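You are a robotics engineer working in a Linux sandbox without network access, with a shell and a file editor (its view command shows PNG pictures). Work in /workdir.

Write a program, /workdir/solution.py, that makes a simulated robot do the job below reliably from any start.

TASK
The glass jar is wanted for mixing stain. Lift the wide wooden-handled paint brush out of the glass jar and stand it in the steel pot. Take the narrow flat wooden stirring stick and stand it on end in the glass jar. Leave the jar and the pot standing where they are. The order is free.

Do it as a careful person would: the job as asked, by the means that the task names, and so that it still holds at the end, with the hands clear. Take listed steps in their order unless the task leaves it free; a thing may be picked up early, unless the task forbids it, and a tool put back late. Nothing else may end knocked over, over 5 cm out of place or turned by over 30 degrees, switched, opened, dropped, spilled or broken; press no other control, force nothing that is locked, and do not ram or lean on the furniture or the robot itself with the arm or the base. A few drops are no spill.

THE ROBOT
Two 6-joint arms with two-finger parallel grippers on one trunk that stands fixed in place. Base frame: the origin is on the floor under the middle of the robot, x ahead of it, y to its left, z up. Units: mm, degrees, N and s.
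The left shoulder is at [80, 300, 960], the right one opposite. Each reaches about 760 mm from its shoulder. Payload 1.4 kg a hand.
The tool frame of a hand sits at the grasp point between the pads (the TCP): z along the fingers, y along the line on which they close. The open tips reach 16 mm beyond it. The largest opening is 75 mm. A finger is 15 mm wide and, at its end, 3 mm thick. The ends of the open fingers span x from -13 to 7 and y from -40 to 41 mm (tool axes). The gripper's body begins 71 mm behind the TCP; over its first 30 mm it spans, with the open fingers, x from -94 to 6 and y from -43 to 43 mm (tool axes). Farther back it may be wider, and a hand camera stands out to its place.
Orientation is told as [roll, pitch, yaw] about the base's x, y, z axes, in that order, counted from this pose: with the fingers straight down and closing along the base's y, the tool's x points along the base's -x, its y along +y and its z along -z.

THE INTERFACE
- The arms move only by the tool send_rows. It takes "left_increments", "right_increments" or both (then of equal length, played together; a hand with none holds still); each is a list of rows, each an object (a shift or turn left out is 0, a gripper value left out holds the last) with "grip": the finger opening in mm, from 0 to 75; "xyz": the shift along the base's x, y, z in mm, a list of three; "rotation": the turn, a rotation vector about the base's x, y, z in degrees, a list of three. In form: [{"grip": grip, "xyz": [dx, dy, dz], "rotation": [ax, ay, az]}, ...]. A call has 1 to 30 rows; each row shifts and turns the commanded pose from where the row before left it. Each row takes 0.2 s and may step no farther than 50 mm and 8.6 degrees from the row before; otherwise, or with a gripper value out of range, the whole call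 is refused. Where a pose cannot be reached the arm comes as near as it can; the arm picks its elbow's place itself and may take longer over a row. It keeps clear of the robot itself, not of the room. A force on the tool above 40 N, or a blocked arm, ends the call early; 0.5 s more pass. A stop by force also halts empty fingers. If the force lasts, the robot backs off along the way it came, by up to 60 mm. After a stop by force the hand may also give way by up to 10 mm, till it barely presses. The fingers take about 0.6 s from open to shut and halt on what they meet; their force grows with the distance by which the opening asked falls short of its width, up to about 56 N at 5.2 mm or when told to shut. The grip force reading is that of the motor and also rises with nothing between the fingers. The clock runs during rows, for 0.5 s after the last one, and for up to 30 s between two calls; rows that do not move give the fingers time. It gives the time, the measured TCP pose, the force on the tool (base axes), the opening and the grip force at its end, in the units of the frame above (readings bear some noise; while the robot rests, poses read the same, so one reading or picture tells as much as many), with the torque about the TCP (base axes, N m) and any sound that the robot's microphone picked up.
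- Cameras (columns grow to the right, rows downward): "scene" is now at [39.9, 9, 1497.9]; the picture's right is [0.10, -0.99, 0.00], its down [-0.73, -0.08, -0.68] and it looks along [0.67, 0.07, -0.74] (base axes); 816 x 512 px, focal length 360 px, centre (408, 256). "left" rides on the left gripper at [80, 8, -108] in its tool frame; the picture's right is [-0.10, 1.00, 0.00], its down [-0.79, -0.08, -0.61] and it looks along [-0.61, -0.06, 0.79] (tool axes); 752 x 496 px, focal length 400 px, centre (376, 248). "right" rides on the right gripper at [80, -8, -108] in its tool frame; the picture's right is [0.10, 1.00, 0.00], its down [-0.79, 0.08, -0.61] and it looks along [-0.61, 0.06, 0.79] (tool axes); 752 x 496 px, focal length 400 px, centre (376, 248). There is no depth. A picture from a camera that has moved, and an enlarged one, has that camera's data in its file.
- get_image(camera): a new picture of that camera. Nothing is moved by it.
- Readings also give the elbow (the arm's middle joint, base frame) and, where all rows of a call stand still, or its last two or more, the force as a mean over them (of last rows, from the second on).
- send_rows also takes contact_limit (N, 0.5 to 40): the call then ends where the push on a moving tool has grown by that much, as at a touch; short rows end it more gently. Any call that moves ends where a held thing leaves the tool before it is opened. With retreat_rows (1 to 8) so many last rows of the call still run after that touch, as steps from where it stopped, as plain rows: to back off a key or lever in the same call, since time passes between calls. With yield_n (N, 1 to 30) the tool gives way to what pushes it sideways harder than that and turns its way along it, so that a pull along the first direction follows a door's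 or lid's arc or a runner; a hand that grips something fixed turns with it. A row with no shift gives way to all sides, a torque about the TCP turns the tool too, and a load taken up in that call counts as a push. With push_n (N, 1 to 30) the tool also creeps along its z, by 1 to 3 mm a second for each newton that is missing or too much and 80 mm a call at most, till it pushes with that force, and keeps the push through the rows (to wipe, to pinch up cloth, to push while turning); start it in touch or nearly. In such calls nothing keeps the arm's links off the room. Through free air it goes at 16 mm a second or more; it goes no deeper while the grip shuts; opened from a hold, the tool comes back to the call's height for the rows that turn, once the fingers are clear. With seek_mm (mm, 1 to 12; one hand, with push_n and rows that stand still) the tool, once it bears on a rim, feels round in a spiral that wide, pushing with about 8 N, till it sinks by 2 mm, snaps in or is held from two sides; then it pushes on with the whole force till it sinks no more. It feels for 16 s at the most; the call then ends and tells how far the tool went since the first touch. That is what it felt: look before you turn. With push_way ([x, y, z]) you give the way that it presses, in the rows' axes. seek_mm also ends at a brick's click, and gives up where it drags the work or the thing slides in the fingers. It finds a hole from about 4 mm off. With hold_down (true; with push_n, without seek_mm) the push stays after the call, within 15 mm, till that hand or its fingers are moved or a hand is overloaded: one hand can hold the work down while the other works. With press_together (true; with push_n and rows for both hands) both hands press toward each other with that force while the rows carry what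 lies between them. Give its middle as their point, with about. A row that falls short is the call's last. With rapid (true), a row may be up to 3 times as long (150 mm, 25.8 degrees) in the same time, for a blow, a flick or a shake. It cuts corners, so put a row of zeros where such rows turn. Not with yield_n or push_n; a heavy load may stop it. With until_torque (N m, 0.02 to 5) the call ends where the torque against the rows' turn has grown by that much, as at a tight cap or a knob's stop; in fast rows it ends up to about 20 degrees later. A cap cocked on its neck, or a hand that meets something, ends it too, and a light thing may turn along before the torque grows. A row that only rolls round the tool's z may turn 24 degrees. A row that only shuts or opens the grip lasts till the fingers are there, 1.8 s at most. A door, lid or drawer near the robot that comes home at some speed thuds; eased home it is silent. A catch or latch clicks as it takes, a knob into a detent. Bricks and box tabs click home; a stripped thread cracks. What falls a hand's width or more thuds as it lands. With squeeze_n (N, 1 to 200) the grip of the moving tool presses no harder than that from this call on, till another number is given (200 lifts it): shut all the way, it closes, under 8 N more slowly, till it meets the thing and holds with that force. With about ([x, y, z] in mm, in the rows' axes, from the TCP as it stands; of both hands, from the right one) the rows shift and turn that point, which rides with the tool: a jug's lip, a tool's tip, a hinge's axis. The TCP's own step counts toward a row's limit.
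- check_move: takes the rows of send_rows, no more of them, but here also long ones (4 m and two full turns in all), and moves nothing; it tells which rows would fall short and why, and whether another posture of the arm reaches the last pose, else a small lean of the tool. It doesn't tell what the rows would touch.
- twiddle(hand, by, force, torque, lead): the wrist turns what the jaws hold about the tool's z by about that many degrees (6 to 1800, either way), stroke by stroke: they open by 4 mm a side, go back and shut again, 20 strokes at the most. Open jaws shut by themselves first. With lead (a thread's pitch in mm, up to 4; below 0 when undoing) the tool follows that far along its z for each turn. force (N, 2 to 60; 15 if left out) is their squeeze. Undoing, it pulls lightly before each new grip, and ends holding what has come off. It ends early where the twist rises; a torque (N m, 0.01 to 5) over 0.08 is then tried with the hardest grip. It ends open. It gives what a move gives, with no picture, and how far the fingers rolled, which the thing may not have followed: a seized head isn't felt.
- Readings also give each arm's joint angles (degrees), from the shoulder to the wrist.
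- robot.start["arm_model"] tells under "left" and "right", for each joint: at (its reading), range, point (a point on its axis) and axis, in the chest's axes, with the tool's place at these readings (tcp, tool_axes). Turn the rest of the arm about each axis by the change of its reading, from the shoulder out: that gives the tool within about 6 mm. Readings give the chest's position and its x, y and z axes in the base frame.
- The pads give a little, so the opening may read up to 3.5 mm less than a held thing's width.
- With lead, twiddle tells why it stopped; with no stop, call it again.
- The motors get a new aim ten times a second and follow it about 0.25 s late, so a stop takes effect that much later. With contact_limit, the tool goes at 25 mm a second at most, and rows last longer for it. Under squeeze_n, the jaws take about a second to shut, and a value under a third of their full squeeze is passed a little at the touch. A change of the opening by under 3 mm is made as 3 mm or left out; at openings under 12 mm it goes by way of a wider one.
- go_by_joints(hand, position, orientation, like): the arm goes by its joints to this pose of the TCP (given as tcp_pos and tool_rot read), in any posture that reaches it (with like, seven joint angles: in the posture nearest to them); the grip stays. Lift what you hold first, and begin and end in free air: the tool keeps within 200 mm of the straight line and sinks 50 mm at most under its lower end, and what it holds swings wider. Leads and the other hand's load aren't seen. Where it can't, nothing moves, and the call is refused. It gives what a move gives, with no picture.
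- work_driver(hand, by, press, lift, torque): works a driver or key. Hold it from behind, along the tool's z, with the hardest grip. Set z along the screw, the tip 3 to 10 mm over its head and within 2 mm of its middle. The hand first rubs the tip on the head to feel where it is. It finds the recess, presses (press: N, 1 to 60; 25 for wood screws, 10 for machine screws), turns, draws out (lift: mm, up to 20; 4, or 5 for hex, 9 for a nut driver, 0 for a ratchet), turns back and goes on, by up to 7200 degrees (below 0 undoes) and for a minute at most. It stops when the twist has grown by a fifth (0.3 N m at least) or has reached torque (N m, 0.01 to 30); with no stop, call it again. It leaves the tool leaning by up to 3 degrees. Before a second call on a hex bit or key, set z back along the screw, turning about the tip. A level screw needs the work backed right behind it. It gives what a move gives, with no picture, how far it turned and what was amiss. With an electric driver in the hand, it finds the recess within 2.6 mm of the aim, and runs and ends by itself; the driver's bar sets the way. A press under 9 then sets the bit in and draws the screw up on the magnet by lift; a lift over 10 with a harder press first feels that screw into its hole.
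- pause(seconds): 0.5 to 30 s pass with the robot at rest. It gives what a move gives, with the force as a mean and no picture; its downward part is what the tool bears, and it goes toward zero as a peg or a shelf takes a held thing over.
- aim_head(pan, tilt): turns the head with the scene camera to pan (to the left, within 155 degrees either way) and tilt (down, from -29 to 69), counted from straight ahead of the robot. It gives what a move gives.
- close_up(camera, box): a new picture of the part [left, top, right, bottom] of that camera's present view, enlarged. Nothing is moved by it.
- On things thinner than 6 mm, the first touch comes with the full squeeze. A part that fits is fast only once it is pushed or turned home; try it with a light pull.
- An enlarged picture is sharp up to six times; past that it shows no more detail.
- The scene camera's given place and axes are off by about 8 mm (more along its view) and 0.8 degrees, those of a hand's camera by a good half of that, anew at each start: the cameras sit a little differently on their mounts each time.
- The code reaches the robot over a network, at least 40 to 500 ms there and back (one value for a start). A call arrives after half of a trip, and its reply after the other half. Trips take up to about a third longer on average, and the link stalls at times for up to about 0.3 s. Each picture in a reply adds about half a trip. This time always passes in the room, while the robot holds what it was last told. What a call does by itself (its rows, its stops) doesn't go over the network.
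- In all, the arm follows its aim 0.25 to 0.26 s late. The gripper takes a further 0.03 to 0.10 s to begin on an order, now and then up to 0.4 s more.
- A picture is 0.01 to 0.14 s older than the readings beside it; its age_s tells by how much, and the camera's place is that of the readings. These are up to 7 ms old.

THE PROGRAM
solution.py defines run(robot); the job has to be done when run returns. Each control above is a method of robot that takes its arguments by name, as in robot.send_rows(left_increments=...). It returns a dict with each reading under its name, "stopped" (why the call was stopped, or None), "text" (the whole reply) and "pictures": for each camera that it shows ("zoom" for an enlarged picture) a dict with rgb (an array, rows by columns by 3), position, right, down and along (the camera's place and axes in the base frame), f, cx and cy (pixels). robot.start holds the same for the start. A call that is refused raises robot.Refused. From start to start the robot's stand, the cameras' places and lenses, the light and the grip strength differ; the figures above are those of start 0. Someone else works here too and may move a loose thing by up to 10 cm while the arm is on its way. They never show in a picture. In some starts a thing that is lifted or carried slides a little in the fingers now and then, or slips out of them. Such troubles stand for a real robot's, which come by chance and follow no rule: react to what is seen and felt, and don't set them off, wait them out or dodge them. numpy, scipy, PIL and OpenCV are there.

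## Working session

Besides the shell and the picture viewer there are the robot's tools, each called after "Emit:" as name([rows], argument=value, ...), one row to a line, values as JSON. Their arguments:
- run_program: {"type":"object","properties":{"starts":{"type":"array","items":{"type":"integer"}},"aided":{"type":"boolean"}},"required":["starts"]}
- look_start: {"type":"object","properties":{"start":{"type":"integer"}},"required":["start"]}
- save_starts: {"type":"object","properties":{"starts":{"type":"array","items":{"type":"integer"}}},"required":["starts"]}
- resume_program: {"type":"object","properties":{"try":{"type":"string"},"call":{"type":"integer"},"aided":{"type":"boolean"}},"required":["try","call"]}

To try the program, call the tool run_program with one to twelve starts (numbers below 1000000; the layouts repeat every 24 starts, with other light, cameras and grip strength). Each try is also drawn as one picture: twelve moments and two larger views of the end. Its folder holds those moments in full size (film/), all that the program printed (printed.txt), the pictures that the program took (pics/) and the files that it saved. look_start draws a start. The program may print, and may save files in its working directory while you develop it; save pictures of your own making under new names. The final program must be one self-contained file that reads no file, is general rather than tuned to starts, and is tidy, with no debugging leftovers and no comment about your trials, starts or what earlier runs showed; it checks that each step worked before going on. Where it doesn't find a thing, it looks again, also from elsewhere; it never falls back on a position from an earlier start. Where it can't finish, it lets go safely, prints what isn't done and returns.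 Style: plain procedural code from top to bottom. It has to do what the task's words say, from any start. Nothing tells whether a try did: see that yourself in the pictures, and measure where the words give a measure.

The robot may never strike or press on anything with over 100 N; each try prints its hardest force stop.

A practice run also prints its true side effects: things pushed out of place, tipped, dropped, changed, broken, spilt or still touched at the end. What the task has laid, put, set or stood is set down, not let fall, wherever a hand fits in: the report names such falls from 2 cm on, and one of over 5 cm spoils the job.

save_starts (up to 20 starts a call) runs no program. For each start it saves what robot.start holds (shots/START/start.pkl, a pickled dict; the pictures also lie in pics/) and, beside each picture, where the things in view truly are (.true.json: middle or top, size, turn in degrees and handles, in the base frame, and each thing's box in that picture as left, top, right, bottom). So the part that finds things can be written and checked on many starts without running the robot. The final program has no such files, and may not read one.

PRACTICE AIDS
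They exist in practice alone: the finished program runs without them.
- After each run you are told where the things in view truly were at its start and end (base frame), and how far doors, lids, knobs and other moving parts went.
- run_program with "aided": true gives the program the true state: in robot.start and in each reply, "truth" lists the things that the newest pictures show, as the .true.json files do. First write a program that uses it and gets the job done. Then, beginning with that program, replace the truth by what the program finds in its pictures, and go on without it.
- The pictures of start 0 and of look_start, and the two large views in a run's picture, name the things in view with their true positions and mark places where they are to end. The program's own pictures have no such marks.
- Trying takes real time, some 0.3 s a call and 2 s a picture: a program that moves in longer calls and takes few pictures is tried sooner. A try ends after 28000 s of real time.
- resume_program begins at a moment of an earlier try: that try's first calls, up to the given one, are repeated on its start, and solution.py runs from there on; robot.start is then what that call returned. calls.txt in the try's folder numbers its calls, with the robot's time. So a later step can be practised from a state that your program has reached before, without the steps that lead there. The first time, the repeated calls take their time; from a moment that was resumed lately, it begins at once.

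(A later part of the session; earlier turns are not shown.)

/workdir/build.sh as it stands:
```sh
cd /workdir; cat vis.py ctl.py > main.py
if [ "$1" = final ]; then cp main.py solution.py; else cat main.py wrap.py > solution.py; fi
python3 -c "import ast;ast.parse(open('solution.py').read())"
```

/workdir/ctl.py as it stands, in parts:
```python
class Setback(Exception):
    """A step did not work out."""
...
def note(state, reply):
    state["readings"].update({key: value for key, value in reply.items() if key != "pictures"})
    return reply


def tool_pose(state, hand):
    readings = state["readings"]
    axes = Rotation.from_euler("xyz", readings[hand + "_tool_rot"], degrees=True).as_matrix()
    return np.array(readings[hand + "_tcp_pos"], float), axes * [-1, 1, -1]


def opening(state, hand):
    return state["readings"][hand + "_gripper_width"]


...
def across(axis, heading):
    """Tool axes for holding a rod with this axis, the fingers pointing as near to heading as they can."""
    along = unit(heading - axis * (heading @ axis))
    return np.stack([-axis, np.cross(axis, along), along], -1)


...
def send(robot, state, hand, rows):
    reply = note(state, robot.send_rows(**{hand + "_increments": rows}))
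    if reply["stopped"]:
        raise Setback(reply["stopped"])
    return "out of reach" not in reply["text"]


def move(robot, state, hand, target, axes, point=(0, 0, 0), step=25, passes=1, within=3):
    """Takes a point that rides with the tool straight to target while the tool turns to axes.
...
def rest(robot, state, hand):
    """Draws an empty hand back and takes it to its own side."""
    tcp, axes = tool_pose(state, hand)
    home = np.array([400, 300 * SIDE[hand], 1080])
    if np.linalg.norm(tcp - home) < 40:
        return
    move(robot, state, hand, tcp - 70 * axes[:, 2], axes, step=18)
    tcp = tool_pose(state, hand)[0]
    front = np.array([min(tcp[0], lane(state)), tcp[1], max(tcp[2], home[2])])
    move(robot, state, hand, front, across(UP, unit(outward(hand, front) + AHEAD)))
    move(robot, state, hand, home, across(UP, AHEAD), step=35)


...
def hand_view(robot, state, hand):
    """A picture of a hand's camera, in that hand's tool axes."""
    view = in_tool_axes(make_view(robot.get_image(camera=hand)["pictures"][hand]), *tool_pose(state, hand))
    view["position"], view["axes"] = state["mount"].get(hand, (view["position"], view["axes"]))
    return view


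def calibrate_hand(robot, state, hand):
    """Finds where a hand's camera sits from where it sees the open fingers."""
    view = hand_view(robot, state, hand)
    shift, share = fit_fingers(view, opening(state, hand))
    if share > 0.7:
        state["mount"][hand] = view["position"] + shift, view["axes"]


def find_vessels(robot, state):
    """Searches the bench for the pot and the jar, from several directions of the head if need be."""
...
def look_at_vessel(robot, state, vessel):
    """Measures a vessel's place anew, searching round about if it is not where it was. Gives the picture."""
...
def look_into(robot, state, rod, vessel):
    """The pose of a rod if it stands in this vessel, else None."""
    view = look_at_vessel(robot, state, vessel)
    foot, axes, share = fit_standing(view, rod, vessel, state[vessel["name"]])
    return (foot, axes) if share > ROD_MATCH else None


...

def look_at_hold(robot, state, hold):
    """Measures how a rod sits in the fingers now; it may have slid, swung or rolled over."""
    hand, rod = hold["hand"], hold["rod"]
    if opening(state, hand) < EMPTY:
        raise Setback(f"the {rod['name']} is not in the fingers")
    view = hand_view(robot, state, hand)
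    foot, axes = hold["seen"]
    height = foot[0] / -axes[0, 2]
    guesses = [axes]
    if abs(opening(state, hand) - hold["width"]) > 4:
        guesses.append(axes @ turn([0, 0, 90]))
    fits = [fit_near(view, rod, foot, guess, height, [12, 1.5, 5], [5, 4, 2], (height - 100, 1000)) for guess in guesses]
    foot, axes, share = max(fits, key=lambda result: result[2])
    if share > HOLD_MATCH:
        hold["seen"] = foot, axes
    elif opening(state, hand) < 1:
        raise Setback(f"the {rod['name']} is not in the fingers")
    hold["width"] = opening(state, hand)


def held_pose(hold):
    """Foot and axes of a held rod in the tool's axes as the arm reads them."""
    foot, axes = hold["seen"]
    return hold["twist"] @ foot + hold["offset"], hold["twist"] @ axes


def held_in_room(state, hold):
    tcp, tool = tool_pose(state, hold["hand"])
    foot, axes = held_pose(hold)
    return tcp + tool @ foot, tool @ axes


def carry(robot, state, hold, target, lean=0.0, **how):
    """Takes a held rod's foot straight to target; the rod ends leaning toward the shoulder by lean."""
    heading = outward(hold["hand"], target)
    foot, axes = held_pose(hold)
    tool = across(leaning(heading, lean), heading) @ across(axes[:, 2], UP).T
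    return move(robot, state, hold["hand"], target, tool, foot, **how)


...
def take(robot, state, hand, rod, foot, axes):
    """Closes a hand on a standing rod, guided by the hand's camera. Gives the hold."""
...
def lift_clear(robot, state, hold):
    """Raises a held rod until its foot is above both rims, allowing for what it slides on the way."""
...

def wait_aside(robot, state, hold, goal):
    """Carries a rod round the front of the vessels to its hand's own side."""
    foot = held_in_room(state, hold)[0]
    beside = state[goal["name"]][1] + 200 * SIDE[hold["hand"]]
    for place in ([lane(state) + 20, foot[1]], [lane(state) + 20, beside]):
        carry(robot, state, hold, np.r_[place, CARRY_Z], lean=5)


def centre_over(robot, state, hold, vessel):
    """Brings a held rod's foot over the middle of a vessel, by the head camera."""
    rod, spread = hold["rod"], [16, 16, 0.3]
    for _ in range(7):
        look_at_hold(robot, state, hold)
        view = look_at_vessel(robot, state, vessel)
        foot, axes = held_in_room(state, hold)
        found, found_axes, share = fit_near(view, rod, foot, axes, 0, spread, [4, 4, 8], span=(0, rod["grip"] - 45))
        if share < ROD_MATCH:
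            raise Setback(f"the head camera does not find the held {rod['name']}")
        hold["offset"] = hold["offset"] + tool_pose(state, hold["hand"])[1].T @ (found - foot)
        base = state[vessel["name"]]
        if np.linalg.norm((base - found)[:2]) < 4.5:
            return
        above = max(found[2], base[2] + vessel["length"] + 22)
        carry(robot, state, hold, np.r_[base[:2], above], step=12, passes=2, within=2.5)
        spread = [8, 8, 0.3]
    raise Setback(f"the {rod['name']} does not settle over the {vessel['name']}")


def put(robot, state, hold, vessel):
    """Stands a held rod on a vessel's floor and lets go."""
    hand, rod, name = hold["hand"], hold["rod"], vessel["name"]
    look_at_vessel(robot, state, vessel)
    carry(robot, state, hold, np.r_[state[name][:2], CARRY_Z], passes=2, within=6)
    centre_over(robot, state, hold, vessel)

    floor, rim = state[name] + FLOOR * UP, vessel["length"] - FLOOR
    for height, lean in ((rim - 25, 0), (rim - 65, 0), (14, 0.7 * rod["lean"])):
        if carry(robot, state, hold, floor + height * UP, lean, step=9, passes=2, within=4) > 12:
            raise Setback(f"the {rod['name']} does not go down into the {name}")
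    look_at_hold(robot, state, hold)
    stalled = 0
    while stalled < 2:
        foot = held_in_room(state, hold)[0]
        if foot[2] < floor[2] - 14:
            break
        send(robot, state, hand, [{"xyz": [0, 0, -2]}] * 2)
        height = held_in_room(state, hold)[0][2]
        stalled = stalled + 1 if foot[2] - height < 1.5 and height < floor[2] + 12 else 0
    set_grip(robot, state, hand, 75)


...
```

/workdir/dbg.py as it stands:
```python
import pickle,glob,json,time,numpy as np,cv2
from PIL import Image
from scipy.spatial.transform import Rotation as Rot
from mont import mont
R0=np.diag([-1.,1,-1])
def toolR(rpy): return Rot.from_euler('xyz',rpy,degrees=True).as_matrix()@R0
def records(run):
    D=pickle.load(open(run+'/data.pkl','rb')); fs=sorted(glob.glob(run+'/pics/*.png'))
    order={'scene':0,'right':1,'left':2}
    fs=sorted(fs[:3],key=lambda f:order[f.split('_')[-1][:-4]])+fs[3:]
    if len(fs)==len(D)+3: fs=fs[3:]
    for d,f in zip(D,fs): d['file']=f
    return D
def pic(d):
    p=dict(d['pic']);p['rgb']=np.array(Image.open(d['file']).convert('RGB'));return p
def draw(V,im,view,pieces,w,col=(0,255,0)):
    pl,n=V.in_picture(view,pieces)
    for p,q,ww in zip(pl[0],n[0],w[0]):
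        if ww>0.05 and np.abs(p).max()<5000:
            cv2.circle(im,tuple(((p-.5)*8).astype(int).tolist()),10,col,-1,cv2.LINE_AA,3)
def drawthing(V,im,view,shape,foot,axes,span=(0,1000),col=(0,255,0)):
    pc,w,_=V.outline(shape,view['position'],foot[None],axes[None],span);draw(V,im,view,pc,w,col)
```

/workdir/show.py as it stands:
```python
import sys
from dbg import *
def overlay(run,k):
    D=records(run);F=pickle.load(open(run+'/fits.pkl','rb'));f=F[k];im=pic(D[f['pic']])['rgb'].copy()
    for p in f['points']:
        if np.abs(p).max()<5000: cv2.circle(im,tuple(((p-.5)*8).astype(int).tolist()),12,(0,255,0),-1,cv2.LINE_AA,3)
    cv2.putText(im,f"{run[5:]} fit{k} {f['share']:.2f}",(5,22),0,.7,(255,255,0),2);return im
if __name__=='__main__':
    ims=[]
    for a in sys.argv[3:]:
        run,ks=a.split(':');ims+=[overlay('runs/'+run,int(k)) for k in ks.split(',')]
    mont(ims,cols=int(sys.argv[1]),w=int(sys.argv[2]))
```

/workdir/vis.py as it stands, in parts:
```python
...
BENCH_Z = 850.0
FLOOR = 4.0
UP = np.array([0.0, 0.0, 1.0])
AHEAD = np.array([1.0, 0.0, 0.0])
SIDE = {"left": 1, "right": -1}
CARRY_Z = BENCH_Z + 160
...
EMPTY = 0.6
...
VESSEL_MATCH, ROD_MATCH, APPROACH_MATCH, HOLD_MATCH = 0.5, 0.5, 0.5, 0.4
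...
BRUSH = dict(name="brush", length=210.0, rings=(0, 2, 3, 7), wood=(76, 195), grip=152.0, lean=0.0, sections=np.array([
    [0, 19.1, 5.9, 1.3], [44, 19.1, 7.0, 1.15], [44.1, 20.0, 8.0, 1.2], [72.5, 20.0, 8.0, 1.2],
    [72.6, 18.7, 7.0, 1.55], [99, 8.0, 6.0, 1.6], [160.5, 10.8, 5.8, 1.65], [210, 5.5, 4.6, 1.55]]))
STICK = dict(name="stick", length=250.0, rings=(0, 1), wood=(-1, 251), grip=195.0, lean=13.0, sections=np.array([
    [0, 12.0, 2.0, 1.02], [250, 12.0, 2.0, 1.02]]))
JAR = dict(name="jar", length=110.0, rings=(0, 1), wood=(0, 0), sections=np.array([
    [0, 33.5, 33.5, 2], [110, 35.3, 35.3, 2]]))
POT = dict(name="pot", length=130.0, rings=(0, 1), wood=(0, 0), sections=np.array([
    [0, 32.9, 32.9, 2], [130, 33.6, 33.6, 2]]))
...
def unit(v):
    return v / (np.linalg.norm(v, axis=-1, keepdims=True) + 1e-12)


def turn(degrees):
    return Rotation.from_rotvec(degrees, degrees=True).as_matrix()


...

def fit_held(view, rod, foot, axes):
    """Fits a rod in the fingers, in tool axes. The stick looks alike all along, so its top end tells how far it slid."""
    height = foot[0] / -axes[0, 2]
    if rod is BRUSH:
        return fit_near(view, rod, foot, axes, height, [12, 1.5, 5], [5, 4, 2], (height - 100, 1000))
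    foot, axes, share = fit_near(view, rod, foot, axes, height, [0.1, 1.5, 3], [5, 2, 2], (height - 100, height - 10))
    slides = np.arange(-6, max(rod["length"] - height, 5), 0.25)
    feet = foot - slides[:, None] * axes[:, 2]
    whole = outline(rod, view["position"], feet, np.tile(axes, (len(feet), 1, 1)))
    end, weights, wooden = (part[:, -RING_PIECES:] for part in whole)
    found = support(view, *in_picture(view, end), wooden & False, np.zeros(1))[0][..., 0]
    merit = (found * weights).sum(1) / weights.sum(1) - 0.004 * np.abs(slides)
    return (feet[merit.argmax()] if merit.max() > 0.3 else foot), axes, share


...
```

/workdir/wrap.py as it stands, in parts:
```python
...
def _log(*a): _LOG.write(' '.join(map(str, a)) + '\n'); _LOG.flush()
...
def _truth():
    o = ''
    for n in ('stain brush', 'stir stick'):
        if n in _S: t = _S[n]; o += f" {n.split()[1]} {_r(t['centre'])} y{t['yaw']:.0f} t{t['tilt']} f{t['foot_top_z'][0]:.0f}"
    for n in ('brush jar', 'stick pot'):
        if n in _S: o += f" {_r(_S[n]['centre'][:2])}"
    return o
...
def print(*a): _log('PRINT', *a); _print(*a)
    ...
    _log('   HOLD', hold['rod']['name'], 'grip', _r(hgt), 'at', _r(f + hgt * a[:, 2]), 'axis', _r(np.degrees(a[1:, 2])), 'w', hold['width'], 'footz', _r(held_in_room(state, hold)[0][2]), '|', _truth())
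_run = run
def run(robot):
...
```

```bash
cd /workdir && python3 - <<'E'
s=open('ctl.py').read()
a=s.index('def look_at_hold');b=s.index('def held_pose')
s=s[:a]+'''def look_at_hold(robot, state, hold):
    """Measures how a rod sits in the fingers now; it may have slid, swung or rolled over."""
    hand, rod = hold["hand"], hold["rod"]
    if opening(state, hand) < EMPTY:
        raise Setback(f"the {rod['name']} is not in the fingers")
    view = hand_view(robot, state, hand)
    foot, axes = hold["seen"]
    guesses = [axes]
    if abs(opening(state, hand) - hold["width"]) > 4:
        guesses.append(axes @ turn([0, 0, 90]))
    foot, axes, share = max((fit_held(view, rod, foot, guess) for guess in guesses), key=lambda result: result[2])
    if share > HOLD_MATCH:
        hold["seen"] = foot, axes
    elif opening(state, hand) < 1:
        raise Setback(f"the {rod['name']} is not in the fingers")
    hold["width"] = opening(state, hand)


'''+s[b:]
s=s.replace('''    move(robot, state, hand, tcp - 70 * axes[:, 2], axes, step=18)
''','''    move(robot, state, hand, tcp - 70 * unit(axes[:, 2] * [1, 1, 0]) + 20 * UP, axes, step=18)
''')
a=s.index('def wait_aside');b=s.index('def centre_over')
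s=s[:a]+'''def wait_aside(robot, state, hold, goal):
    """Carries a rod past the front of the vessel that is not yet free, to its hand's own side."""
    foot, side = held_in_room(state, hold)[0], SIDE[hold["hand"]]
    x, y = state[goal["name"]][:2]
    for place in ([x - 80, (foot[1] + y) / 2], [x - 80, y + 80 * side], [x - 30, y + 190 * side]):
        carry(robot, state, hold, np.r_[place, CARRY_Z], lean=5)


'''+s[b:]
s=s.replace('rod, spread = hold["rod"], [16, 16, 0.3]','rod, spread = hold["rod"], [12, 12, 3]').replace('spread = [8, 8, 0.3]','spread = [7, 7, 1]')
a=s.index('def put(');
s=s[:a]+'''def touch_down(robot, state, hold, vessel):
    """Lowers a rod in small steps until the arm no longer follows, then takes the pressure off again."""
    hand, rim = hold["hand"], BENCH_Z + vessel["length"]
    lag, under_way = 0.0, False
    while lag < (9 if under_way else 26):
        foot, axes = held_in_room(state, hold)
        if (foot + grip_height(hold["seen"]) * axes[:, 2])[2] < rim + 14:
            break
        send(robot, state, hand, [{"xyz": [0, 0, -2]}] * 2)
        progress = foot[2] - held_in_room(state, hold)[0][2]
        under_way = under_way or progress > 2.5
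        lag = 0.0 if progress > 2.5 else lag + 4 - progress
    send(robot, state, hand, [{"xyz": [0, 0, lag / 2]}] * 2)


def put(robot, state, hold, vessel):
    """Stands a held rod on a vessel's floor and lets go."""
    hand, rod, name = hold["hand"], hold["rod"], vessel["name"]
    look_at_vessel(robot, state, vessel)
    carry(robot, state, hold, np.r_[state[name][:2], CARRY_Z], passes=2, within=6)
    centre_over(robot, state, hold, vessel)

    floor, rim = state[name] + FLOOR * UP, vessel["length"] - FLOOR
    for height, lean in ((rim - 25, 0), (rim - 65, 0), (16, 0.8 * rod["lean"])):
        if carry(robot, state, hold, floor + height * UP, lean, step=9, passes=2, within=4) > 12:
            raise Setback(f"the {rod['name']} does not go down into the {name}")
    look_at_hold(robot, state, hold)
    touch_down(robot, state, hold, vessel)
    look_at_hold(robot, state, hold)
    if held_in_room(state, hold)[0][2] > floor[2] + 14:
        raise Setback(f"the {rod['name']} does not reach the floor of the {name}")
    set_grip(robot, state, hand, 75)


# ---------------------------------------------------------------- the job

def prepare(robot, state):
    for hand in SIDE:
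        calibrate_hand(robot, state, hand)
        tcp, axes = tool_pose(state, hand)
        move(robot, state, hand, tcp + 75 * UP, turn([0, -10, 0]) @ axes)
        move(robot, state, hand, np.array([400, 300 * SIDE[hand], 1080]), across(UP, AHEAD))
    find_vessels(robot, state)


def locate(robot, state, job, other):
    """Looks which vessel a rod stands in, and how."""
    for vessel in sorted((JAR, POT), key=lambda vessel: vessel is not job["stands"]):
        if vessel is not other["stands"]:
            pose = look_into(robot, state, job["rod"], vessel)
            if pose is not None:
                job["stands"] = vessel
                return pose
    job["stands"] = None
    return None


def run(robot):
    state = dict(readings={}, mount={}, head_shift=np.zeros(3))
    note(state, robot.start)
    prepare(robot, state)
    stick = dict(rod=STICK, stands=POT, goal=JAR, hold=None, done=False)
    brush = dict(rod=BRUSH, stands=JAR, goal=POT, hold=None, done=False)
    stick["hand"], brush["hand"] = ("left", "right") if state["pot"][1] < state["jar"][1] else ("right", "left")
    for _ in range(14):
        pairs = [(job, other) for job, other in ((brush, stick), (stick, brush)) if not job["done"]]
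        if not pairs:
            break
        ready = [(job, other) for job, other in pairs if job["hold"] and other["stands"] is not job["goal"]]
        waiting = [(job, other) for job, other in pairs[::-1] if not job["hold"]]
        job, other = (ready or sorted(waiting, key=lambda pair: pair[0]["stands"] is None))[0]
        rod, hand = job["rod"], job["hand"]
        try:
            if job["hold"]:
                put(robot, state, job["hold"], job["goal"])
                job["hold"], job["stands"] = None, job["goal"]
                rest(robot, state, hand)
            pose = locate(robot, state, job, other)
            if job["stands"] is job["goal"]:
                job["done"] = True
            elif pose is None:
                print("lost", rod["name"])
                job["done"] = True
            else:
                job["hold"] = take(robot, state, hand, rod, *pose)
                lift_clear(robot, state, job["hold"])
                job["stands"] = None
                if other["stands"] is job["goal"]:
                    wait_aside(robot, state, job["hold"], job["goal"])
        except Setback as setback:
            print("setback:", setback)
            note(state, robot.pause(seconds=0.6))
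            if job["hold"] and opening(state, hand) > EMPTY:
                lift_clear(robot, state, job["hold"])
                job["stands"] = None
            else:
                job["hold"] = None
                set_grip(robot, state, hand, 75)
                rest(robot, state, hand)
                locate(robot, state, job, other)
    print("done:", [job["done"] for job in (stick, brush)])
'''
open('ctl.py','w').write(s)
s=open('vis.py').read()
s=s.replace('''def fit_held(''','''def grip_height(pose):
    """How far above its foot the fingers meet a rod with this pose in tool axes."""
    foot, axes = pose
    return foot[0] / -axes[0, 2]


def fit_held(''').replace('''    height = foot[0] / -axes[0, 2]
    if rod''','''    height = grip_height((foot, axes))
    if rod''')
open('vis.py','w').write(s)
s=open('wrap.py').read()
s=s.replace('''_run = run''','''_set_grip = set_grip
def set_grip(robot, state, hand, width):
    if width: _log('OPEN', hand, '|', _truth())
    _set_grip(robot, state, hand, width)
_run = run''')
open('wrap.py','w').write(s)
E
sh build.sh dev
```

```text
(no output)
```

Emit:
run_program(starts=[0,1,2,3], aided=true)

```text
start 0: the program ran to its end; ended at 102 s after 92 calls; force stops 0; side effects: stain brush is still touched; stir stick is still touched; picture: runs/009_start0/film.png
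truly, at the start (base frame, mm): stain brush middle [650.0, 80.0, 959.0], turned -90.0 degrees; stick pot middle [650.0, -80.0, 915.0], turned -90.0 degrees; stir stick middle [625.0, -80.0, 975.0], turned -90.0 degrees; brush jar middle [650.0, 80.0, 905.0], turned -90.0 degrees; toe kick block middle [785.0, 240.0, 869.0], turned -90.0 degrees; drawer liner panel middle [810.0, -340.0, 856.0], turned -90.0 degrees; staple gun middle [830.0, -200.0, 894.0], turned -82.0 degrees; wall cleat middle [775.0, 530.0, 869.0], turned -88.0 degrees; staple gun lever middle [829.0, -200.0, 967.0], turned to -0.0 degrees (shut 0.0, open 19.0)
truly, at the end (base frame, mm): stain brush middle [634.0, 57.0, 1107.0], turned -53.0 degrees; stick pot middle [650.0, -80.0, 915.0], turned -90.0 degrees; stir stick middle [608.0, 272.0, 1143.0], turned -91.0 degrees; brush jar middle [650.0, 80.0, 905.0], turned -90.0 degrees; felted display panel middle [810.0, -40.0, 859.0], turned -92.0 degrees; toe kick block middle [785.0, 240.0, 869.0], turned -90.0 degrees; staple gun lever middle [829.0, -200.0, 967.0], turned to -0.0 degrees (shut 0.0, open 19.0); staple gun middle [830.0, -200.0, 894.0], turned -82.0 degrees; shelf pin rail middle [910.0, 230.0, 859.0], turned -87.0 degrees
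truly, parts that move: staple gun lever turns from 0 (shut) to 19 (open) degrees: -0 at the start, -0 to -0 on the way, -0 at the end; nail slides from 0 (shut) to 14 (open) mm: 0 at the start, 0 to 0 on the way, 0 at the end
setback: the pot is not to be seen
setback: the pot is not to be seen
setback: the pot is not to be seen
setback: the pot is not to be seen
setback: the pot is not to be seen
setback: the pot is not to be seen
setback: the pot is not to be seen
setback: the pot is not to be seen
setback: the pot is not to be seen
setback: the pot is not to be seen
setback: the pot is not to be seen
setback: the pot is not to be seen
done: [False, False]

start 1: the program ran to its end; ended at 110 s after 95 calls; force stops 0; side effects: stain brush is still touched; stir stick is still touched; picture: runs/009_start1/film.png
truly, at the start (base frame, mm): stain brush middle [550.0, 80.0, 959.0], turned -90.0 degrees; stick pot middle [550.0, -80.0, 915.0], turned -90.0 degrees; stir stick middle [525.0, -80.0, 975.0], turned -90.0 degrees; brush jar middle [550.0, 80.0, 905.0], turned -90.0 degrees; toe kick block middle [685.0, 240.0, 869.0], turned -90.0 degrees; drawer liner panel middle [710.0, -340.0, 856.0], turned -90.0 degrees; staple gun middle [730.0, -200.0, 894.0], turned -82.0 degrees; staple gun lever middle [729.0, -200.0, 967.0], turned to -0.0 degrees (shut 0.0, open 19.0); wall cleat middle [675.0, 530.0, 869.0], turned -88.0 degrees; felted display panel middle [710.0, -40.0, 859.0], turned -92.0 degrees; shelf pin rail middle [810.0, 230.0, 859.0], turned -87.0 degrees; screw gun plug middle [780.0, -535.0, 853.0], turned 110.0 degrees
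truly, at the end (base frame, mm): stain brush middle [529.0, 57.0, 1101.0], turned -50.0 degrees; stick pot middle [550.0, -80.0, 915.0], turned -90.0 degrees; stir stick middle [502.0, 272.0, 1136.0], turned -94.0 degrees; brush jar middle [550.0, 80.0, 905.0], turned -90.0 degrees; nail middle [695.0, 190.0, 898.0], slid to 0.0 (shut 0.0, open 14.0); felted display panel middle [710.0, -40.0, 859.0], turned -92.0 degrees; toe kick block middle [685.0, 240.0, 869.0], turned -90.0 degrees; staple gun lever middle [729.0, -200.0, 967.0], turned to -0.0 degrees (shut 0.0, open 19.0); staple gun middle [730.0, -200.0, 894.0], turned -82.0 degrees; shelf pin rail middle [810.0, 230.0, 859.0], turned -87.0 degrees
truly, parts that move: staple gun lever turns from 0 (shut) to 19 (open) degrees: -0 at the start, -0 to -0 on the way, -0 at the end; nail slides from 0 (shut) to 14 (open) mm: 0 at the start, 0 to 0 on the way, 0 at the end
setback: the pot is not to be seen
setback: the pot is not to be seen
setback: the pot is not to be seen
setback: the pot is not to be seen
setback: the pot is not to be seen
setback: the pot is not to be seen
setback: the pot is not to be seen
setback: the pot is not to be seen
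setback: the pot is not to be seen
setback: the pot is not to be seen
setback: the pot is not to be seen
setback: the pot is not to be seen
done: [False, False]

start 2: the program ran to its end; ended at 142 s after 93 calls; force stops 0; side effects: stain brush is still touched; stir stick is still touched; picture: runs/009_start2/film.png
truly, at the start (base frame, mm): stain brush middle [600.0, 130.0, 959.0], turned -90.0 degrees; stick pot middle [600.0, -30.0, 915.0], turned -90.0 degrees; stir stick middle [575.0, -30.0, 975.0], turned -90.0 degrees; brush jar middle [600.0, 130.0, 905.0], turned -90.0 degrees; toe kick block middle [735.0, 290.0, 869.0], turned -90.0 degrees; drawer liner panel middle [760.0, -290.0, 856.0], turned -90.0 degrees; staple gun middle [780.0, -150.0, 894.0], turned -82.0 degrees; staple gun lever middle [779.0, -150.0, 967.0], turned to -0.0 degrees (shut 0.0, open 19.0); wall cleat middle [725.0, 580.0, 869.0], turned -88.0 degrees
truly, at the end (base frame, mm): stain brush middle [571.0, 128.0, 1125.0], turned -52.0 degrees; stick pot middle [600.0, -30.0, 915.0], turned -90.0 degrees; stir stick middle [563.0, 322.0, 1135.0], turned -87.0 degrees; brush jar middle [600.0, 130.0, 905.0], turned -90.0 degrees; nail middle [745.0, 240.0, 898.0], slid to 0.0 (shut 0.0, open 14.0); nail middle [745.0, 340.0, 898.0], slid to 0.0 (shut 0.0, open 14.0); toe kick block middle [735.0, 290.0, 869.0], turned -90.0 degrees; felted display panel middle [760.0, 10.0, 859.0], turned -92.0 degrees; staple gun lever middle [779.0, -150.0, 967.0], turned to -0.0 degrees (shut 0.0, open 19.0); staple gun middle [780.0, -150.0, 894.0], turned -82.0 degrees
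truly, parts that move: staple gun lever turns from 0 (shut) to 19 (open) degrees: -0 at the start, -0 to -0 on the way, -0 at the end; nail slides from 0 (shut) to 14 (open) mm: 0 at the start, 0 to 0 on the way, 0 at the end
setback: the pot is not to be seen
setback: the pot is not to be seen
setback: the pot is not to be seen
setback: the pot is not to be seen
setback: the pot is not to be seen
setback: the pot is not to be seen
setback: the pot is not to be seen
setback: the pot is not to be seen
setback: the pot is not to be seen
setback: the pot is not to be seen
setback: the pot is not to be seen
setback: the pot is not to be seen
done: [False, False]

start 3: the program ran to its end; ended at 135 s after 96 calls; force stops 0; side effects: stain brush is still touched; stir stick is still touched; picture: runs/009_start3/film.png
truly, at the start (base frame, mm): stain brush middle [600.0, 80.0, 959.0], turned -90.0 degrees; stick pot middle [600.0, -80.0, 915.0], turned -90.0 degrees; stir stick middle [575.0, -80.0, 975.0], turned -90.0 degrees; brush jar middle [600.0, 80.0, 905.0], turned -90.0 degrees; toe kick block middle [735.0, 240.0, 869.0], turned -90.0 degrees; drawer liner panel middle [760.0, -340.0, 856.0], turned -90.0 degrees; staple gun middle [780.0, -200.0, 894.0], turned -82.0 degrees; wall cleat middle [725.0, 530.0, 869.0], turned -88.0 degrees; staple gun lever middle [779.0, -200.0, 967.0], turned to -0.0 degrees (shut 0.0, open 19.0); felted display panel middle [760.0, -40.0, 859.0], turned -92.0 degrees
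truly, at the end (base frame, mm): stain brush middle [594.0, 71.0, 1123.0], turned -55.0 degrees; stick pot middle [600.0, -80.0, 915.0], turned -90.0 degrees; stir stick middle [552.0, 269.0, 1138.0], turned -92.0 degrees; brush jar middle [600.0, 80.0, 905.0], turned -90.0 degrees; nail middle [745.0, 190.0, 898.0], slid to 0.0 (shut 0.0, open 14.0); felted display panel middle [760.0, -40.0, 859.0], turned -92.0 degrees; toe kick block middle [735.0, 240.0, 869.0], turned -90.0 degrees; staple gun lever middle [779.0, -200.0, 967.0], turned to -0.0 degrees (shut 0.0, open 19.0); staple gun middle [780.0, -200.0, 894.0], turned -82.0 degrees; shelf pin rail middle [860.0, 230.0, 859.0], turned -87.0 degrees
truly, parts that move: staple gun lever turns from 0 (shut) to 19 (open) degrees: -0 at the start, -0 to -0 on the way, -0 at the end; nail slides from 0 (shut) to 14 (open) mm: 0 at the start, 0 to 0 on the way, 0 at the end
setback: the pot is not to be seen
setback: the pot is not to be seen
setback: the pot is not to be seen
setback: the pot is not to be seen
setback: the pot is not to be seen
setback: the pot is not to be seen
setback: the pot is not to be seen
setback: the pot is not to be seen
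setback: the pot is not to be seen
setback: the pot is not to be seen
setback: the pot is not to be seen
setback: the pot is not to be seen
done: [False, False]
```

```bash
cd /workdir && for s in 0 1 2 3; do echo == $s; grep "HOLD\|REACH\|STOP" runs/009_start$s/log.txt | cut -c1-200; grep -m2 "put>look_at_vessel" runs/009_start$s/log.txt; done; k=$(grep -m1 "put>look_at_vessel" runs/009_start0/log.txt | sed 's/ *fit\([0-9]*\).*/\1/'); python3 show.py 2 816 009_start0:$k,$((k+1))
```

```text
== 0
   HOLD stick grip 196 at [0, 0, -8] axis [-1, 0] w 21.8 footz 855 |  brush [650, 80, 959] y-90 t0 f854 stick [625, -80, 975] y-89 t15 f854 [650, 80] [650, -80]
   HOLD stick grip 196 at [0, 0, -9] axis [0, 0] w 21.8 footz 1009 |  brush [650, 80, 959] y-90 t0 f854 stick [627, -51, 1126] y-121 t13 f1003 [650, 80] [650, -80]
   HOLD brush grip 155 at [0, 0, -12] axis [0, 3] w 20.2 footz 854 |  brush [650, 80, 959] y-90 t0 f854 stick [607, 271, 1142] y-91 t6 f1017 [650, 80] [650, -80]
   HOLD brush grip 155 at [0, 0, -12] axis [0, 3] w 20.3 footz 1008 |  brush [634, 58, 1102] y-54 t13 f998 stick [607, 272, 1142] y-91 t6 f1017 [650, 80] [650, -80]
   fit20 pic21 put>look_at_vessel>fit_vessel [0.3, 6.3, -0.0] 0.25 (0.2s)
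   fit21 pic22 put>look_at_vessel>fit_vessel [115.5, 99.7, 0.0] 0.35 (0.6s)
== 1
   HOLD stick grip 192 at [0, 0, -8] axis [0, -1] w 22.0 footz 855 |  brush [550, 80, 959] y-90 t0 f854 stick [525, -81, 975] y-88 t15 f854 [550, 80] [550, -80]
   HOLD stick grip 194 at [0, 0, -10] axis [0, -1] w 21.6 footz 1009 |  brush [550, 80, 959] y-90 t0 f854 stick [526, -60, 1131] y-128 t13 f1009 [550, 80] [550, -80]
   HOLD brush grip 154 at [0, 0, -10] axis [0, 2] w 20.9 footz 853 |  brush [550, 80, 959] y-90 t0 f854 stick [501, 271, 1135] y-94 t4 f1010 [550, 80] [550, -80]
   HOLD brush grip 152 at [0, 0, -8] axis [0, 1] w 21.2 footz 1004 |  brush [528, 58, 1096] y-50 t11 f991 stick [501, 271, 1135] y-94 t4 f1010 [550, 80] [550, -80]
   fit20 pic21 put>look_at_vessel>fit_vessel [0.5, 0.6, 0.0] 0.24 (0.2s)
   fit21 pic22 put>look_at_vessel>fit_vessel [9.1, 94.2, 0.0] 0.39 (0.6s)
== 2
   HOLD stick grip 195 at [0, -1, -6] axis [0, -1] w 22.0 footz 854 |  brush [600, 130, 959] y-90 t0 f854 stick [575, -31, 975] y-88 t15 f854 [600, 130] [600, -30]
   HOLD stick grip 195 at [0, 0, -6] axis [0, -1] w 22.0 footz 1009 |  brush [600, 130, 959] y-90 t0 f854 stick [582, -22, 1131] y-121 t16 f1010 [600, 130] [600, -30]
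   HOLD brush grip 157 at [0, 0, -13] axis [0, 4] w 20.3 footz 852 |  brush [600, 129, 959] y-90 t0 f854 stick [562, 321, 1134] y-88 t7 f1009 [600, 130] [600, -30]
   HOLD brush grip 156 at [0, 1, -12] axis [0, 4] w 20.3 footz 1006 |  brush [570, 130, 1123] y-52 t16 f1020 stick [562, 321, 1134] y-88 t7 f1009 [600, 130] [600, -30]
   fit20 pic21 put>look_at_vessel>fit_vessel [3.5, 2.0, -0.0] 0.13 (0.2s)
   fit21 pic22 put>look_at_vessel>fit_vessel [-6.7, 94.0, -0.0] 0.45 (0.5s)
== 3
   HOLD stick grip 195 at [0, -1, -9] axis [0, 0] w 21.7 footz 855 |  brush [600, 80, 959] y-90 t0 f854 stick [575, -81, 975] y-90 t15 f854 [600, 80] [600, -80]
   HOLD stick grip 195 at [0, 0, -9] axis [1, 0] w 21.7 footz 1010 |  brush [600, 80, 959] y-90 t0 f854 stick [569, -56, 1129] y-125 t12 f1006 [600, 80] [600, -80]
   HOLD brush grip 154 at [0, 0, -13] axis [0, 1] w 21.1 footz 851 |  brush [600, 82, 959] y-90 t1 f854 stick [551, 268, 1136] y-92 t4 f1011 [600, 80] [600, -80]
   HOLD brush grip 152 at [0, 1, -11] axis [0, 0] w 21.3 footz 1014 |  brush [594, 72, 1116] y-55 t14 f1012 stick [551, 268, 1137] y-92 t4 f1011 [600, 80] [600, -80]
   fit20 pic21 put>look_at_vessel>fit_vessel [-2.7, 5.4, -0.0] 0.20 (0.2s)
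   fit21 pic22 put>look_at_vessel>fit_vessel [-2.6, 93.3, -0.0] 0.39 (0.5s)
```

View /workdir/m.png

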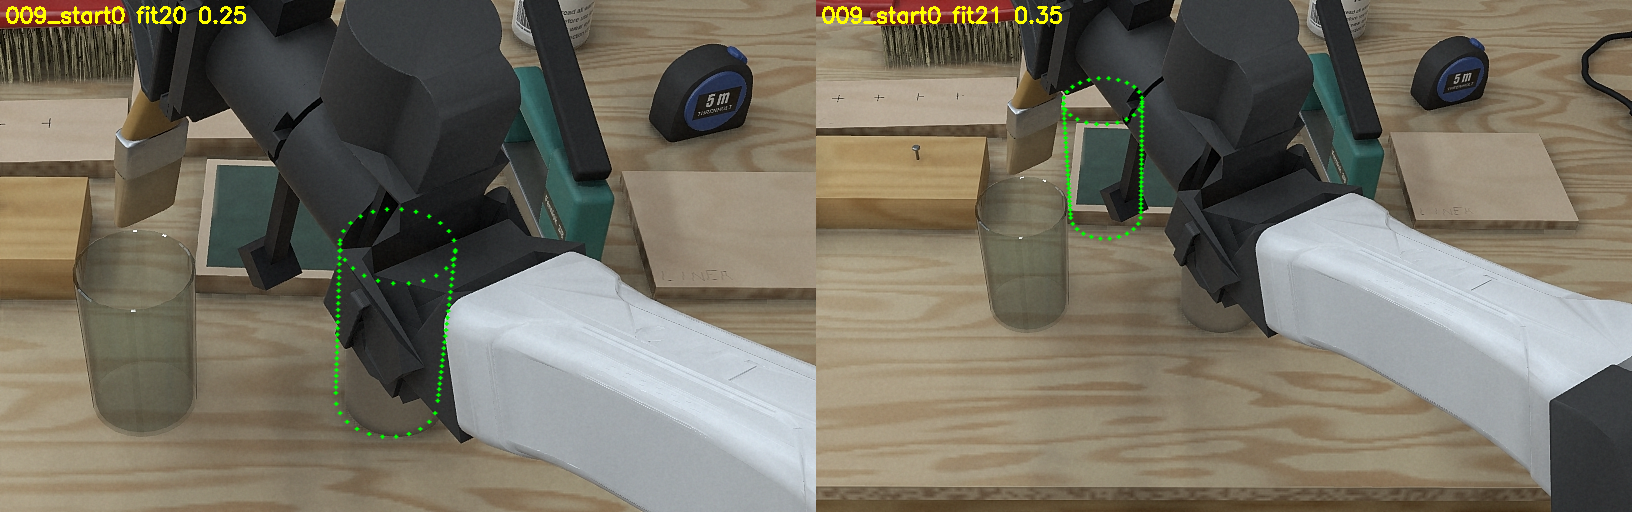

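```bash
cd /workdir && python3 - <<'E'
s=open('ctl.py').read()
s=s.replace('''    look_at_vessel(robot, state, vessel)
    carry(robot, state, hold, np.r_[state[name][:2], CARRY_Z], passes=2, within=6)''','''    carry(robot, state, hold, np.r_[state[name][:2], CARRY_Z], passes=2, within=6)''')
open('ctl.py','w').write(s)
E
sh build.sh dev
```

```text
(no output)
```

Emit:
run_program(starts=[0,1,2,3], aided=true)

```text
start 0: the program ran to its end; ended at 156 s after 111 calls; force stops 0; side effects: none; picture: runs/010_start0/film.png
truly, at the start (base frame, mm): stain brush middle [650.0, 80.0, 959.0], turned -90.0 degrees; stick pot middle [650.0, -80.0, 915.0], turned -90.0 degrees; stir stick middle [625.0, -80.0, 975.0], turned -90.0 degrees; brush jar middle [650.0, 80.0, 905.0], turned -90.0 degrees; toe kick block middle [785.0, 240.0, 869.0], turned -90.0 degrees; drawer liner panel middle [810.0, -340.0, 856.0], turned -90.0 degrees; staple gun middle [830.0, -200.0, 894.0], turned -82.0 degrees; wall cleat middle [775.0, 530.0, 869.0], turned -88.0 degrees; staple gun lever middle [829.0, -200.0, 967.0], turned to -0.0 degrees (shut 0.0, open 19.0)
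truly, at the end (base frame, mm): stain brush middle [653.0, -75.0, 959.0], turned -67.0 degrees; stick pot middle [650.0, -80.0, 915.0], turned -90.0 degrees; stir stick middle [623.0, 95.0, 967.0], turned -116.0 degrees; brush jar middle [650.0, 80.0, 905.0], turned -90.0 degrees; nail middle [795.0, 290.0, 898.0], slid to 0.0 (shut 0.0, open 14.0); toe kick block middle [785.0, 240.0, 869.0], turned -90.0 degrees; nail middle [795.0, 190.0, 898.0], slid to 0.0 (shut 0.0, open 14.0)
truly, parts that move: staple gun lever turns from 0 (shut) to 19 (open) degrees: -0 at the start, -0 to -0 on the way, -0 at the end; nail slides from 0 (shut) to 14 (open) mm: 0 at the start, 0 to 0 on the way, 0 at the end
done: [True, True]

start 1: the program ran to its end; ended at 147 s after 99 calls; force stops 0; side effects: none; picture: runs/010_start1/film.png
truly, at the start (base frame, mm): stain brush middle [550.0, 80.0, 959.0], turned -90.0 degrees; stick pot middle [550.0, -80.0, 915.0], turned -90.0 degrees; stir stick middle [525.0, -80.0, 975.0], turned -90.0 degrees; brush jar middle [550.0, 80.0, 905.0], turned -90.0 degrees; toe kick block middle [685.0, 240.0, 869.0], turned -90.0 degrees; drawer liner panel middle [710.0, -340.0, 856.0], turned -90.0 degrees; staple gun middle [730.0, -200.0, 894.0], turned -82.0 degrees; staple gun lever middle [729.0, -200.0, 967.0], turned to -0.0 degrees (shut 0.0, open 19.0); wall cleat middle [675.0, 530.0, 869.0], turned -88.0 degrees; felted display panel middle [710.0, -40.0, 859.0], turned -92.0 degrees; shelf pin rail middle [810.0, 230.0, 859.0], turned -87.0 degrees; screw gun plug middle [780.0, -535.0, 853.0], turned 110.0 degrees
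truly, at the end (base frame, mm): stain brush middle [536.0, -90.0, 957.0], turned -63.0 degrees; stick pot middle [550.0, -80.0, 915.0], turned -90.0 degrees; stir stick middle [521.0, 90.0, 967.0], turned -108.0 degrees; brush jar middle [550.0, 80.0, 905.0], turned -90.0 degrees; staple gun lever middle [729.0, -200.0, 967.0], turned to -0.0 degrees (shut 0.0, open 19.0); nail middle [695.0, 290.0, 898.0], slid to 0.0 (shut 0.0, open 14.0); toe kick block middle [685.0, 240.0, 869.0], turned -90.0 degrees; staple gun middle [730.0, -200.0, 894.0], turned -82.0 degrees; nail middle [695.0, 190.0, 898.0], slid to 0.0 (shut 0.0, open 14.0); drawer liner panel middle [710.0, -340.0, 856.0], turned -90.0 degrees; wall cleat middle [675.0, 530.0, 869.0], turned -88.0 degrees; felted display panel middle [710.0, -40.0, 859.0], turned -92.0 degrees
truly, parts that move: staple gun lever turns from 0 (shut) to 19 (open) degrees: -0 at the start, -0 to -0 on the way, -0 at the end; nail slides from 0 (shut) to 14 (open) mm: 0 at the start, 0 to 0 on the way, 0 at the end; spray adhesive button slides from 0 (shut) to 3 (open) mm: -0 at the start, -0 to -0 on the way, -0 at the end
done: [True, True]

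start 2: the program ran to its end; ended at 176 s after 96 calls; force stops 0; side effects: none; picture: runs/010_start2/film.png
truly, at the start (base frame, mm): stain brush middle [600.0, 130.0, 959.0], turned -90.0 degrees; stick pot middle [600.0, -30.0, 915.0], turned -90.0 degrees; stir stick middle [575.0, -30.0, 975.0], turned -90.0 degrees; brush jar middle [600.0, 130.0, 905.0], turned -90.0 degrees; toe kick block middle [735.0, 290.0, 869.0], turned -90.0 degrees; drawer liner panel middle [760.0, -290.0, 856.0], turned -90.0 degrees; staple gun middle [780.0, -150.0, 894.0], turned -82.0 degrees; staple gun lever middle [779.0, -150.0, 967.0], turned to -0.0 degrees (shut 0.0, open 19.0); wall cleat middle [725.0, 580.0, 869.0], turned -88.0 degrees
truly, at the end (base frame, mm): stain brush middle [584.0, -41.0, 958.0], turned -59.0 degrees; stick pot middle [600.0, -30.0, 915.0], turned -90.0 degrees; stir stick middle [571.0, 139.0, 967.0], turned -107.0 degrees; brush jar middle [600.0, 130.0, 905.0], turned -90.0 degrees; nail middle [745.0, 340.0, 898.0], slid to 0.0 (shut 0.0, open 14.0); nail middle [745.0, 240.0, 898.0], slid to 0.0 (shut 0.0, open 14.0); toe kick block middle [735.0, 290.0, 869.0], turned -90.0 degrees
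truly, parts that move: staple gun lever turns from 0 (shut) to 19 (open) degrees: -0 at the start, -0 to -0 on the way, -0 at the end; nail slides from 0 (shut) to 14 (open) mm: 0 at the start, 0 to 0 on the way, 0 at the end
done: [True, True]

start 3: the program ran to its end; ended at 178 s after 105 calls; force stops 0; side effects: none; picture: runs/010_start3/film.png
truly, at the start (base frame, mm): stain brush middle [600.0, 80.0, 959.0], turned -90.0 degrees; stick pot middle [600.0, -80.0, 915.0], turned -90.0 degrees; stir stick middle [575.0, -80.0, 975.0], turned -90.0 degrees; brush jar middle [600.0, 80.0, 905.0], turned -90.0 degrees; toe kick block middle [735.0, 240.0, 869.0], turned -90.0 degrees; drawer liner panel middle [760.0, -340.0, 856.0], turned -90.0 degrees; staple gun middle [780.0, -200.0, 894.0], turned -82.0 degrees; wall cleat middle [725.0, 530.0, 869.0], turned -88.0 degrees; staple gun lever middle [779.0, -200.0, 967.0], turned to -0.0 degrees (shut 0.0, open 19.0); felted display panel middle [760.0, -40.0, 859.0], turned -92.0 degrees
truly, at the end (base frame, mm): stain brush middle [584.0, -86.0, 957.0], turned -69.0 degrees; stick pot middle [600.0, -80.0, 915.0], turned -90.0 degrees; stir stick middle [570.0, 87.0, 967.0], turned -104.0 degrees; brush jar middle [600.0, 80.0, 905.0], turned -90.0 degrees; nail middle [745.0, 290.0, 898.0], slid to 0.0 (shut 0.0, open 14.0); toe kick block middle [735.0, 240.0, 869.0], turned -90.0 degrees; nail middle [745.0, 190.0, 898.0], slid to 0.0 (shut 0.0, open 14.0); staple gun lever middle [779.0, -200.0, 967.0], turned to -0.0 degrees (shut 0.0, open 19.0); staple gun middle [780.0, -200.0, 894.0], turned -82.0 degrees; drawer liner panel middle [760.0, -340.0, 856.0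], turned -90.0 degrees; wall cleat middle [725.0, 530.0, 869.0], turned -88.0 degrees
truly, parts that move: staple gun lever turns from 0 (shut) to 19 (open) degrees: -0 at the start, -0 to -0 on the way, -0 at the end; nail slides from 0 (shut) to 14 (open) mm: 0 at the start, 0 to 0 on the way, 0 at the end
done: [True, True]
```

```bash
cd /workdir && for s in 0 1 2 3; do echo == $s; grep "HOVER\|REACH\|STOP\|OPEN" runs/010_start$s/log.txt | cut -c1-200; done; sed -n '/HOVER stick/,$p' runs/010_start1/log.txt | sed 's/brush \[[^]]*\] y[-0-9]* t[0-9]* f[0-9]*//' | cut -c1-170
```

```text
== 0
HOVER brush est foot-base [1, 0, 159] est mid-base [2, 1, 264] |  brush [649, -80, 1115] y-67 t1 f1009 stick [608, 273, 1142] y-94 t6 f1017 [650, 80] [650, -80]
OPEN right |  brush [650, -78, 959] y-67 t2 f854 stick [608, 273, 1142] y-94 t6 f1017 [650, 80] [650, -80]
HOVER stick est foot-base [1, 0, 162] est mid-base [1, 0, 287] |  brush [653, -75, 959] y-67 t0 f854 stick [650, 87, 1142] y-110 t5 f1017 [650, 80] [650, -80]
OPEN left |  brush [653, -75, 959] y-67 t0 f854 stick [628, 94, 977] y-111 t12 f854 [650, 80] [650, -80]
== 1
HOVER brush est foot-base [0, -1, 161] est mid-base [1, 0, 266] |  brush [553, -90, 1112] y-65 t4 f1006 stick [504, 273, 1133] y-93 t4 f1008 [550, 80] [550, -80]
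OPEN right |  brush [554, -90, 960] y-65 t6 f854 stick [504, 273, 1133] y-93 t4 f1009 [550, 80] [550, -80]
HOVER stick est foot-base [0, -1, 162] est mid-base [0, -2, 287] |  brush [536, -90, 957] y-63 t13 f853 stick [547, 77, 1140] y-114 t0 f1015 [550, 80] [550, -80]
OPEN left |  brush [536, -90, 957] y-63 t13 f853 stick [528, 87, 977] y-114 t12 f854 [550, 80] [550, -80]
== 2
HOVER brush est foot-base [-2, -1, 165] est mid-base [-1, -1, 270] |  brush [587, -31, 1123] y-64 t4 f1016 stick [561, 321, 1135] y-88 t7 f1010 [600, 130] [600, -30]
OPEN right |  brush [591, -30, 960] y-64 t5 f854 stick [561, 322, 1135] y-88 t8 f1011 [600, 130] [600, -30]
HOVER stick est foot-base [-3, 0, 162] est mid-base [-2, 0, 287] |  brush [584, -41, 958] y-59 t10 f853 stick [596, 126, 1134] y-108 t3 f1009 [600, 130] [600, -30]
OPEN left |  brush [584, -41, 958] y-59 t10 f853 stick [580, 131, 976] y-107 t15 f854 [600, 130] [600, -30]
== 3
HOVER brush est foot-base [-1, 0, 159] est mid-base [-1, 0, 264] |  brush [595, -82, 1117] y-67 t1 f1011 stick [549, 270, 1137] y-92 t3 f1012 [600, 80] [600, -80]
OPEN right |  brush [599, -79, 959] y-68 t3 f854 stick [550, 271, 1137] y-92 t3 f1012 [600, 80] [600, -80]
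HOVER stick est foot-base [1, -1, 158] est mid-base [0, -1, 283] |  brush [584, -86, 957] y-69 t13 f853 stick [601, 80, 1139] y-111 t3 f1013 [600, 80] [600, -80]
OPEN left |  brush [584, -86, 957] y-69 t13 f853 stick [580, 89, 978] y-111 t10 f854 [600, 80] [600, -80]
HOVER stick est foot-base [0, -1, 162] est mid-base [0, -2, 287] |   stick [547, 77, 1140] y-114 t0 f1015 [550, 80] [550, -80]
#81 124.4 put>carry l [558, 73, 1138] F[2, -1, 3] w22.0 |  stick [547, 77, 1068] y-114 t0 f943 [550, 80] [550, -80] 
#82 125.6 put>carry l [558, 73, 1133] F[1, -1, 1] w22.0 |  stick [546, 76, 1063] y-114 t1 f938 [550, 80] [550, -80] 
#83 127.7 put>carry l [558, 73, 1095] F[0, 0, 1] w22.0 |  stick [547, 77, 1025] y-115 t0 f900 [550, 80] [550, -80] 
#84 130.1 put>carry l [526, 89, 1063] F[1, -1, 3] w22.0 |  stick [527, 88, 992] y-115 t10 f869 [550, 80] [550, -80] 
   fit37 pic33 put>look_at_hold>look_at_hold>fit_held>fit_near>fit_thing [0.0, -0.3, 0.8, 0.4, 0.8, 0.3] 0.98 (0.4s)
   HOLD stick grip 193 at [0, 0, -8] axis [0, 0] w 22.0 footz 868 |   stick [526, 88, 992] y-115 t10 f869 [550, 80] [550, -80]
#86 131.8 put>touch_down l [525, 89, 1060] F[0, -1, 3] w22.0 |  stick [526, 88, 990] y-114 t10 f867 [550, 80] [550, -80] 
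#87 132.8 put>touch_down l [525, 88, 1055] F[0, 0, 2] w22.0 |  stick [526, 88, 985] y-114 t10 f862 [550, 80] [550, -80] 
#88 133.9 put>touch_down l [525, 89, 1052] F[0, 0, 2] w22.0 |  stick [526, 88, 981] y-114 t10 f858 [550, 80] [550, -80] 
#89 134.9 put>touch_down l [525, 88, 1048] F[-2, 0, 4] w22.0 |  stick [526, 88, 977] y-114 t10 f854 [550, 80] [550, -80] 
#90 135.9 put>touch_down l [525, 88, 1047] F[-1, 0, 3] w22.0 |  stick [527, 87, 977] y-114 t11 f854 [550, 80] [550, -80] 
#91 137.0 put>touch_down l [525, 88, 1047] F[0, 1, 3] w22.0 |  stick [528, 87, 977] y-114 t11 f854 [550, 80] [550, -80] 
#92 138.0 put>touch_down l [525, 88, 1046] F[-1, 0, 3] w22.0 |  stick [528, 87, 977] y-114 t12 f854 [550, 80] [550, -80] 
#93 139.0 put>touch_down l [525, 87, 1047] F[-1, 1, -3] w22.0 |  stick [528, 87, 977] y-114 t12 f854 [550, 80] [550, -80] 
   fit38 pic34 put>look_at_hold>look_at_hold>fit_held>fit_near>fit_thing [0.0, -0.0, 0.7, 0.3, 0.6, -0.0] 0.98 (0.4s)
   HOLD stick grip 191 at [0, 0, -7] axis [0, 1] w 22.0 footz 855 |   stick [528, 87, 977] y-114 t12 f854 [550, 80] [550, -80]
OPEN left |   stick [528, 87, 977] y-114 t12 f854 [550, 80] [550, -80]
#95 141.1 put>set_grip>set_grip l [525, 88, 1039] F[1, 0, -1] w74.9 |  stick [521, 90, 967] y-108 t26 f854 [550, 80] [550, -80] 
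#96 142.9 rest l [464, 116, 1064] F[3, -1, -1] w74.9 |  stick [521, 90, 967] y-108 t26 f854 [550, 80] [550, -80] 
#97 144.6 rest l [400, 117, 1073] F[4, -2, -2] w74.9 |  stick [521, 90, 967] y-108 t26 f854 [550, 80] [550, -80] 
#98 146.6 rest l [402, 301, 1089] F[1, -1, 1] w74.9 |  stick [521, 90, 967] y-108 t26 f854 [550, 80] [550, -80] 
   fit39 pic35 locate>look_into>look_at_vessel>fit_vessel [0.7, 0.5, 0.0] 0.72 (0.2s)
   fit40 pic35 locate>look_into>fit_standing>fit_thing [23.4, -8.0, -26.7, 9.1, -20.3] 0.84 (1.7s)
PRINT done: [True, True]
```

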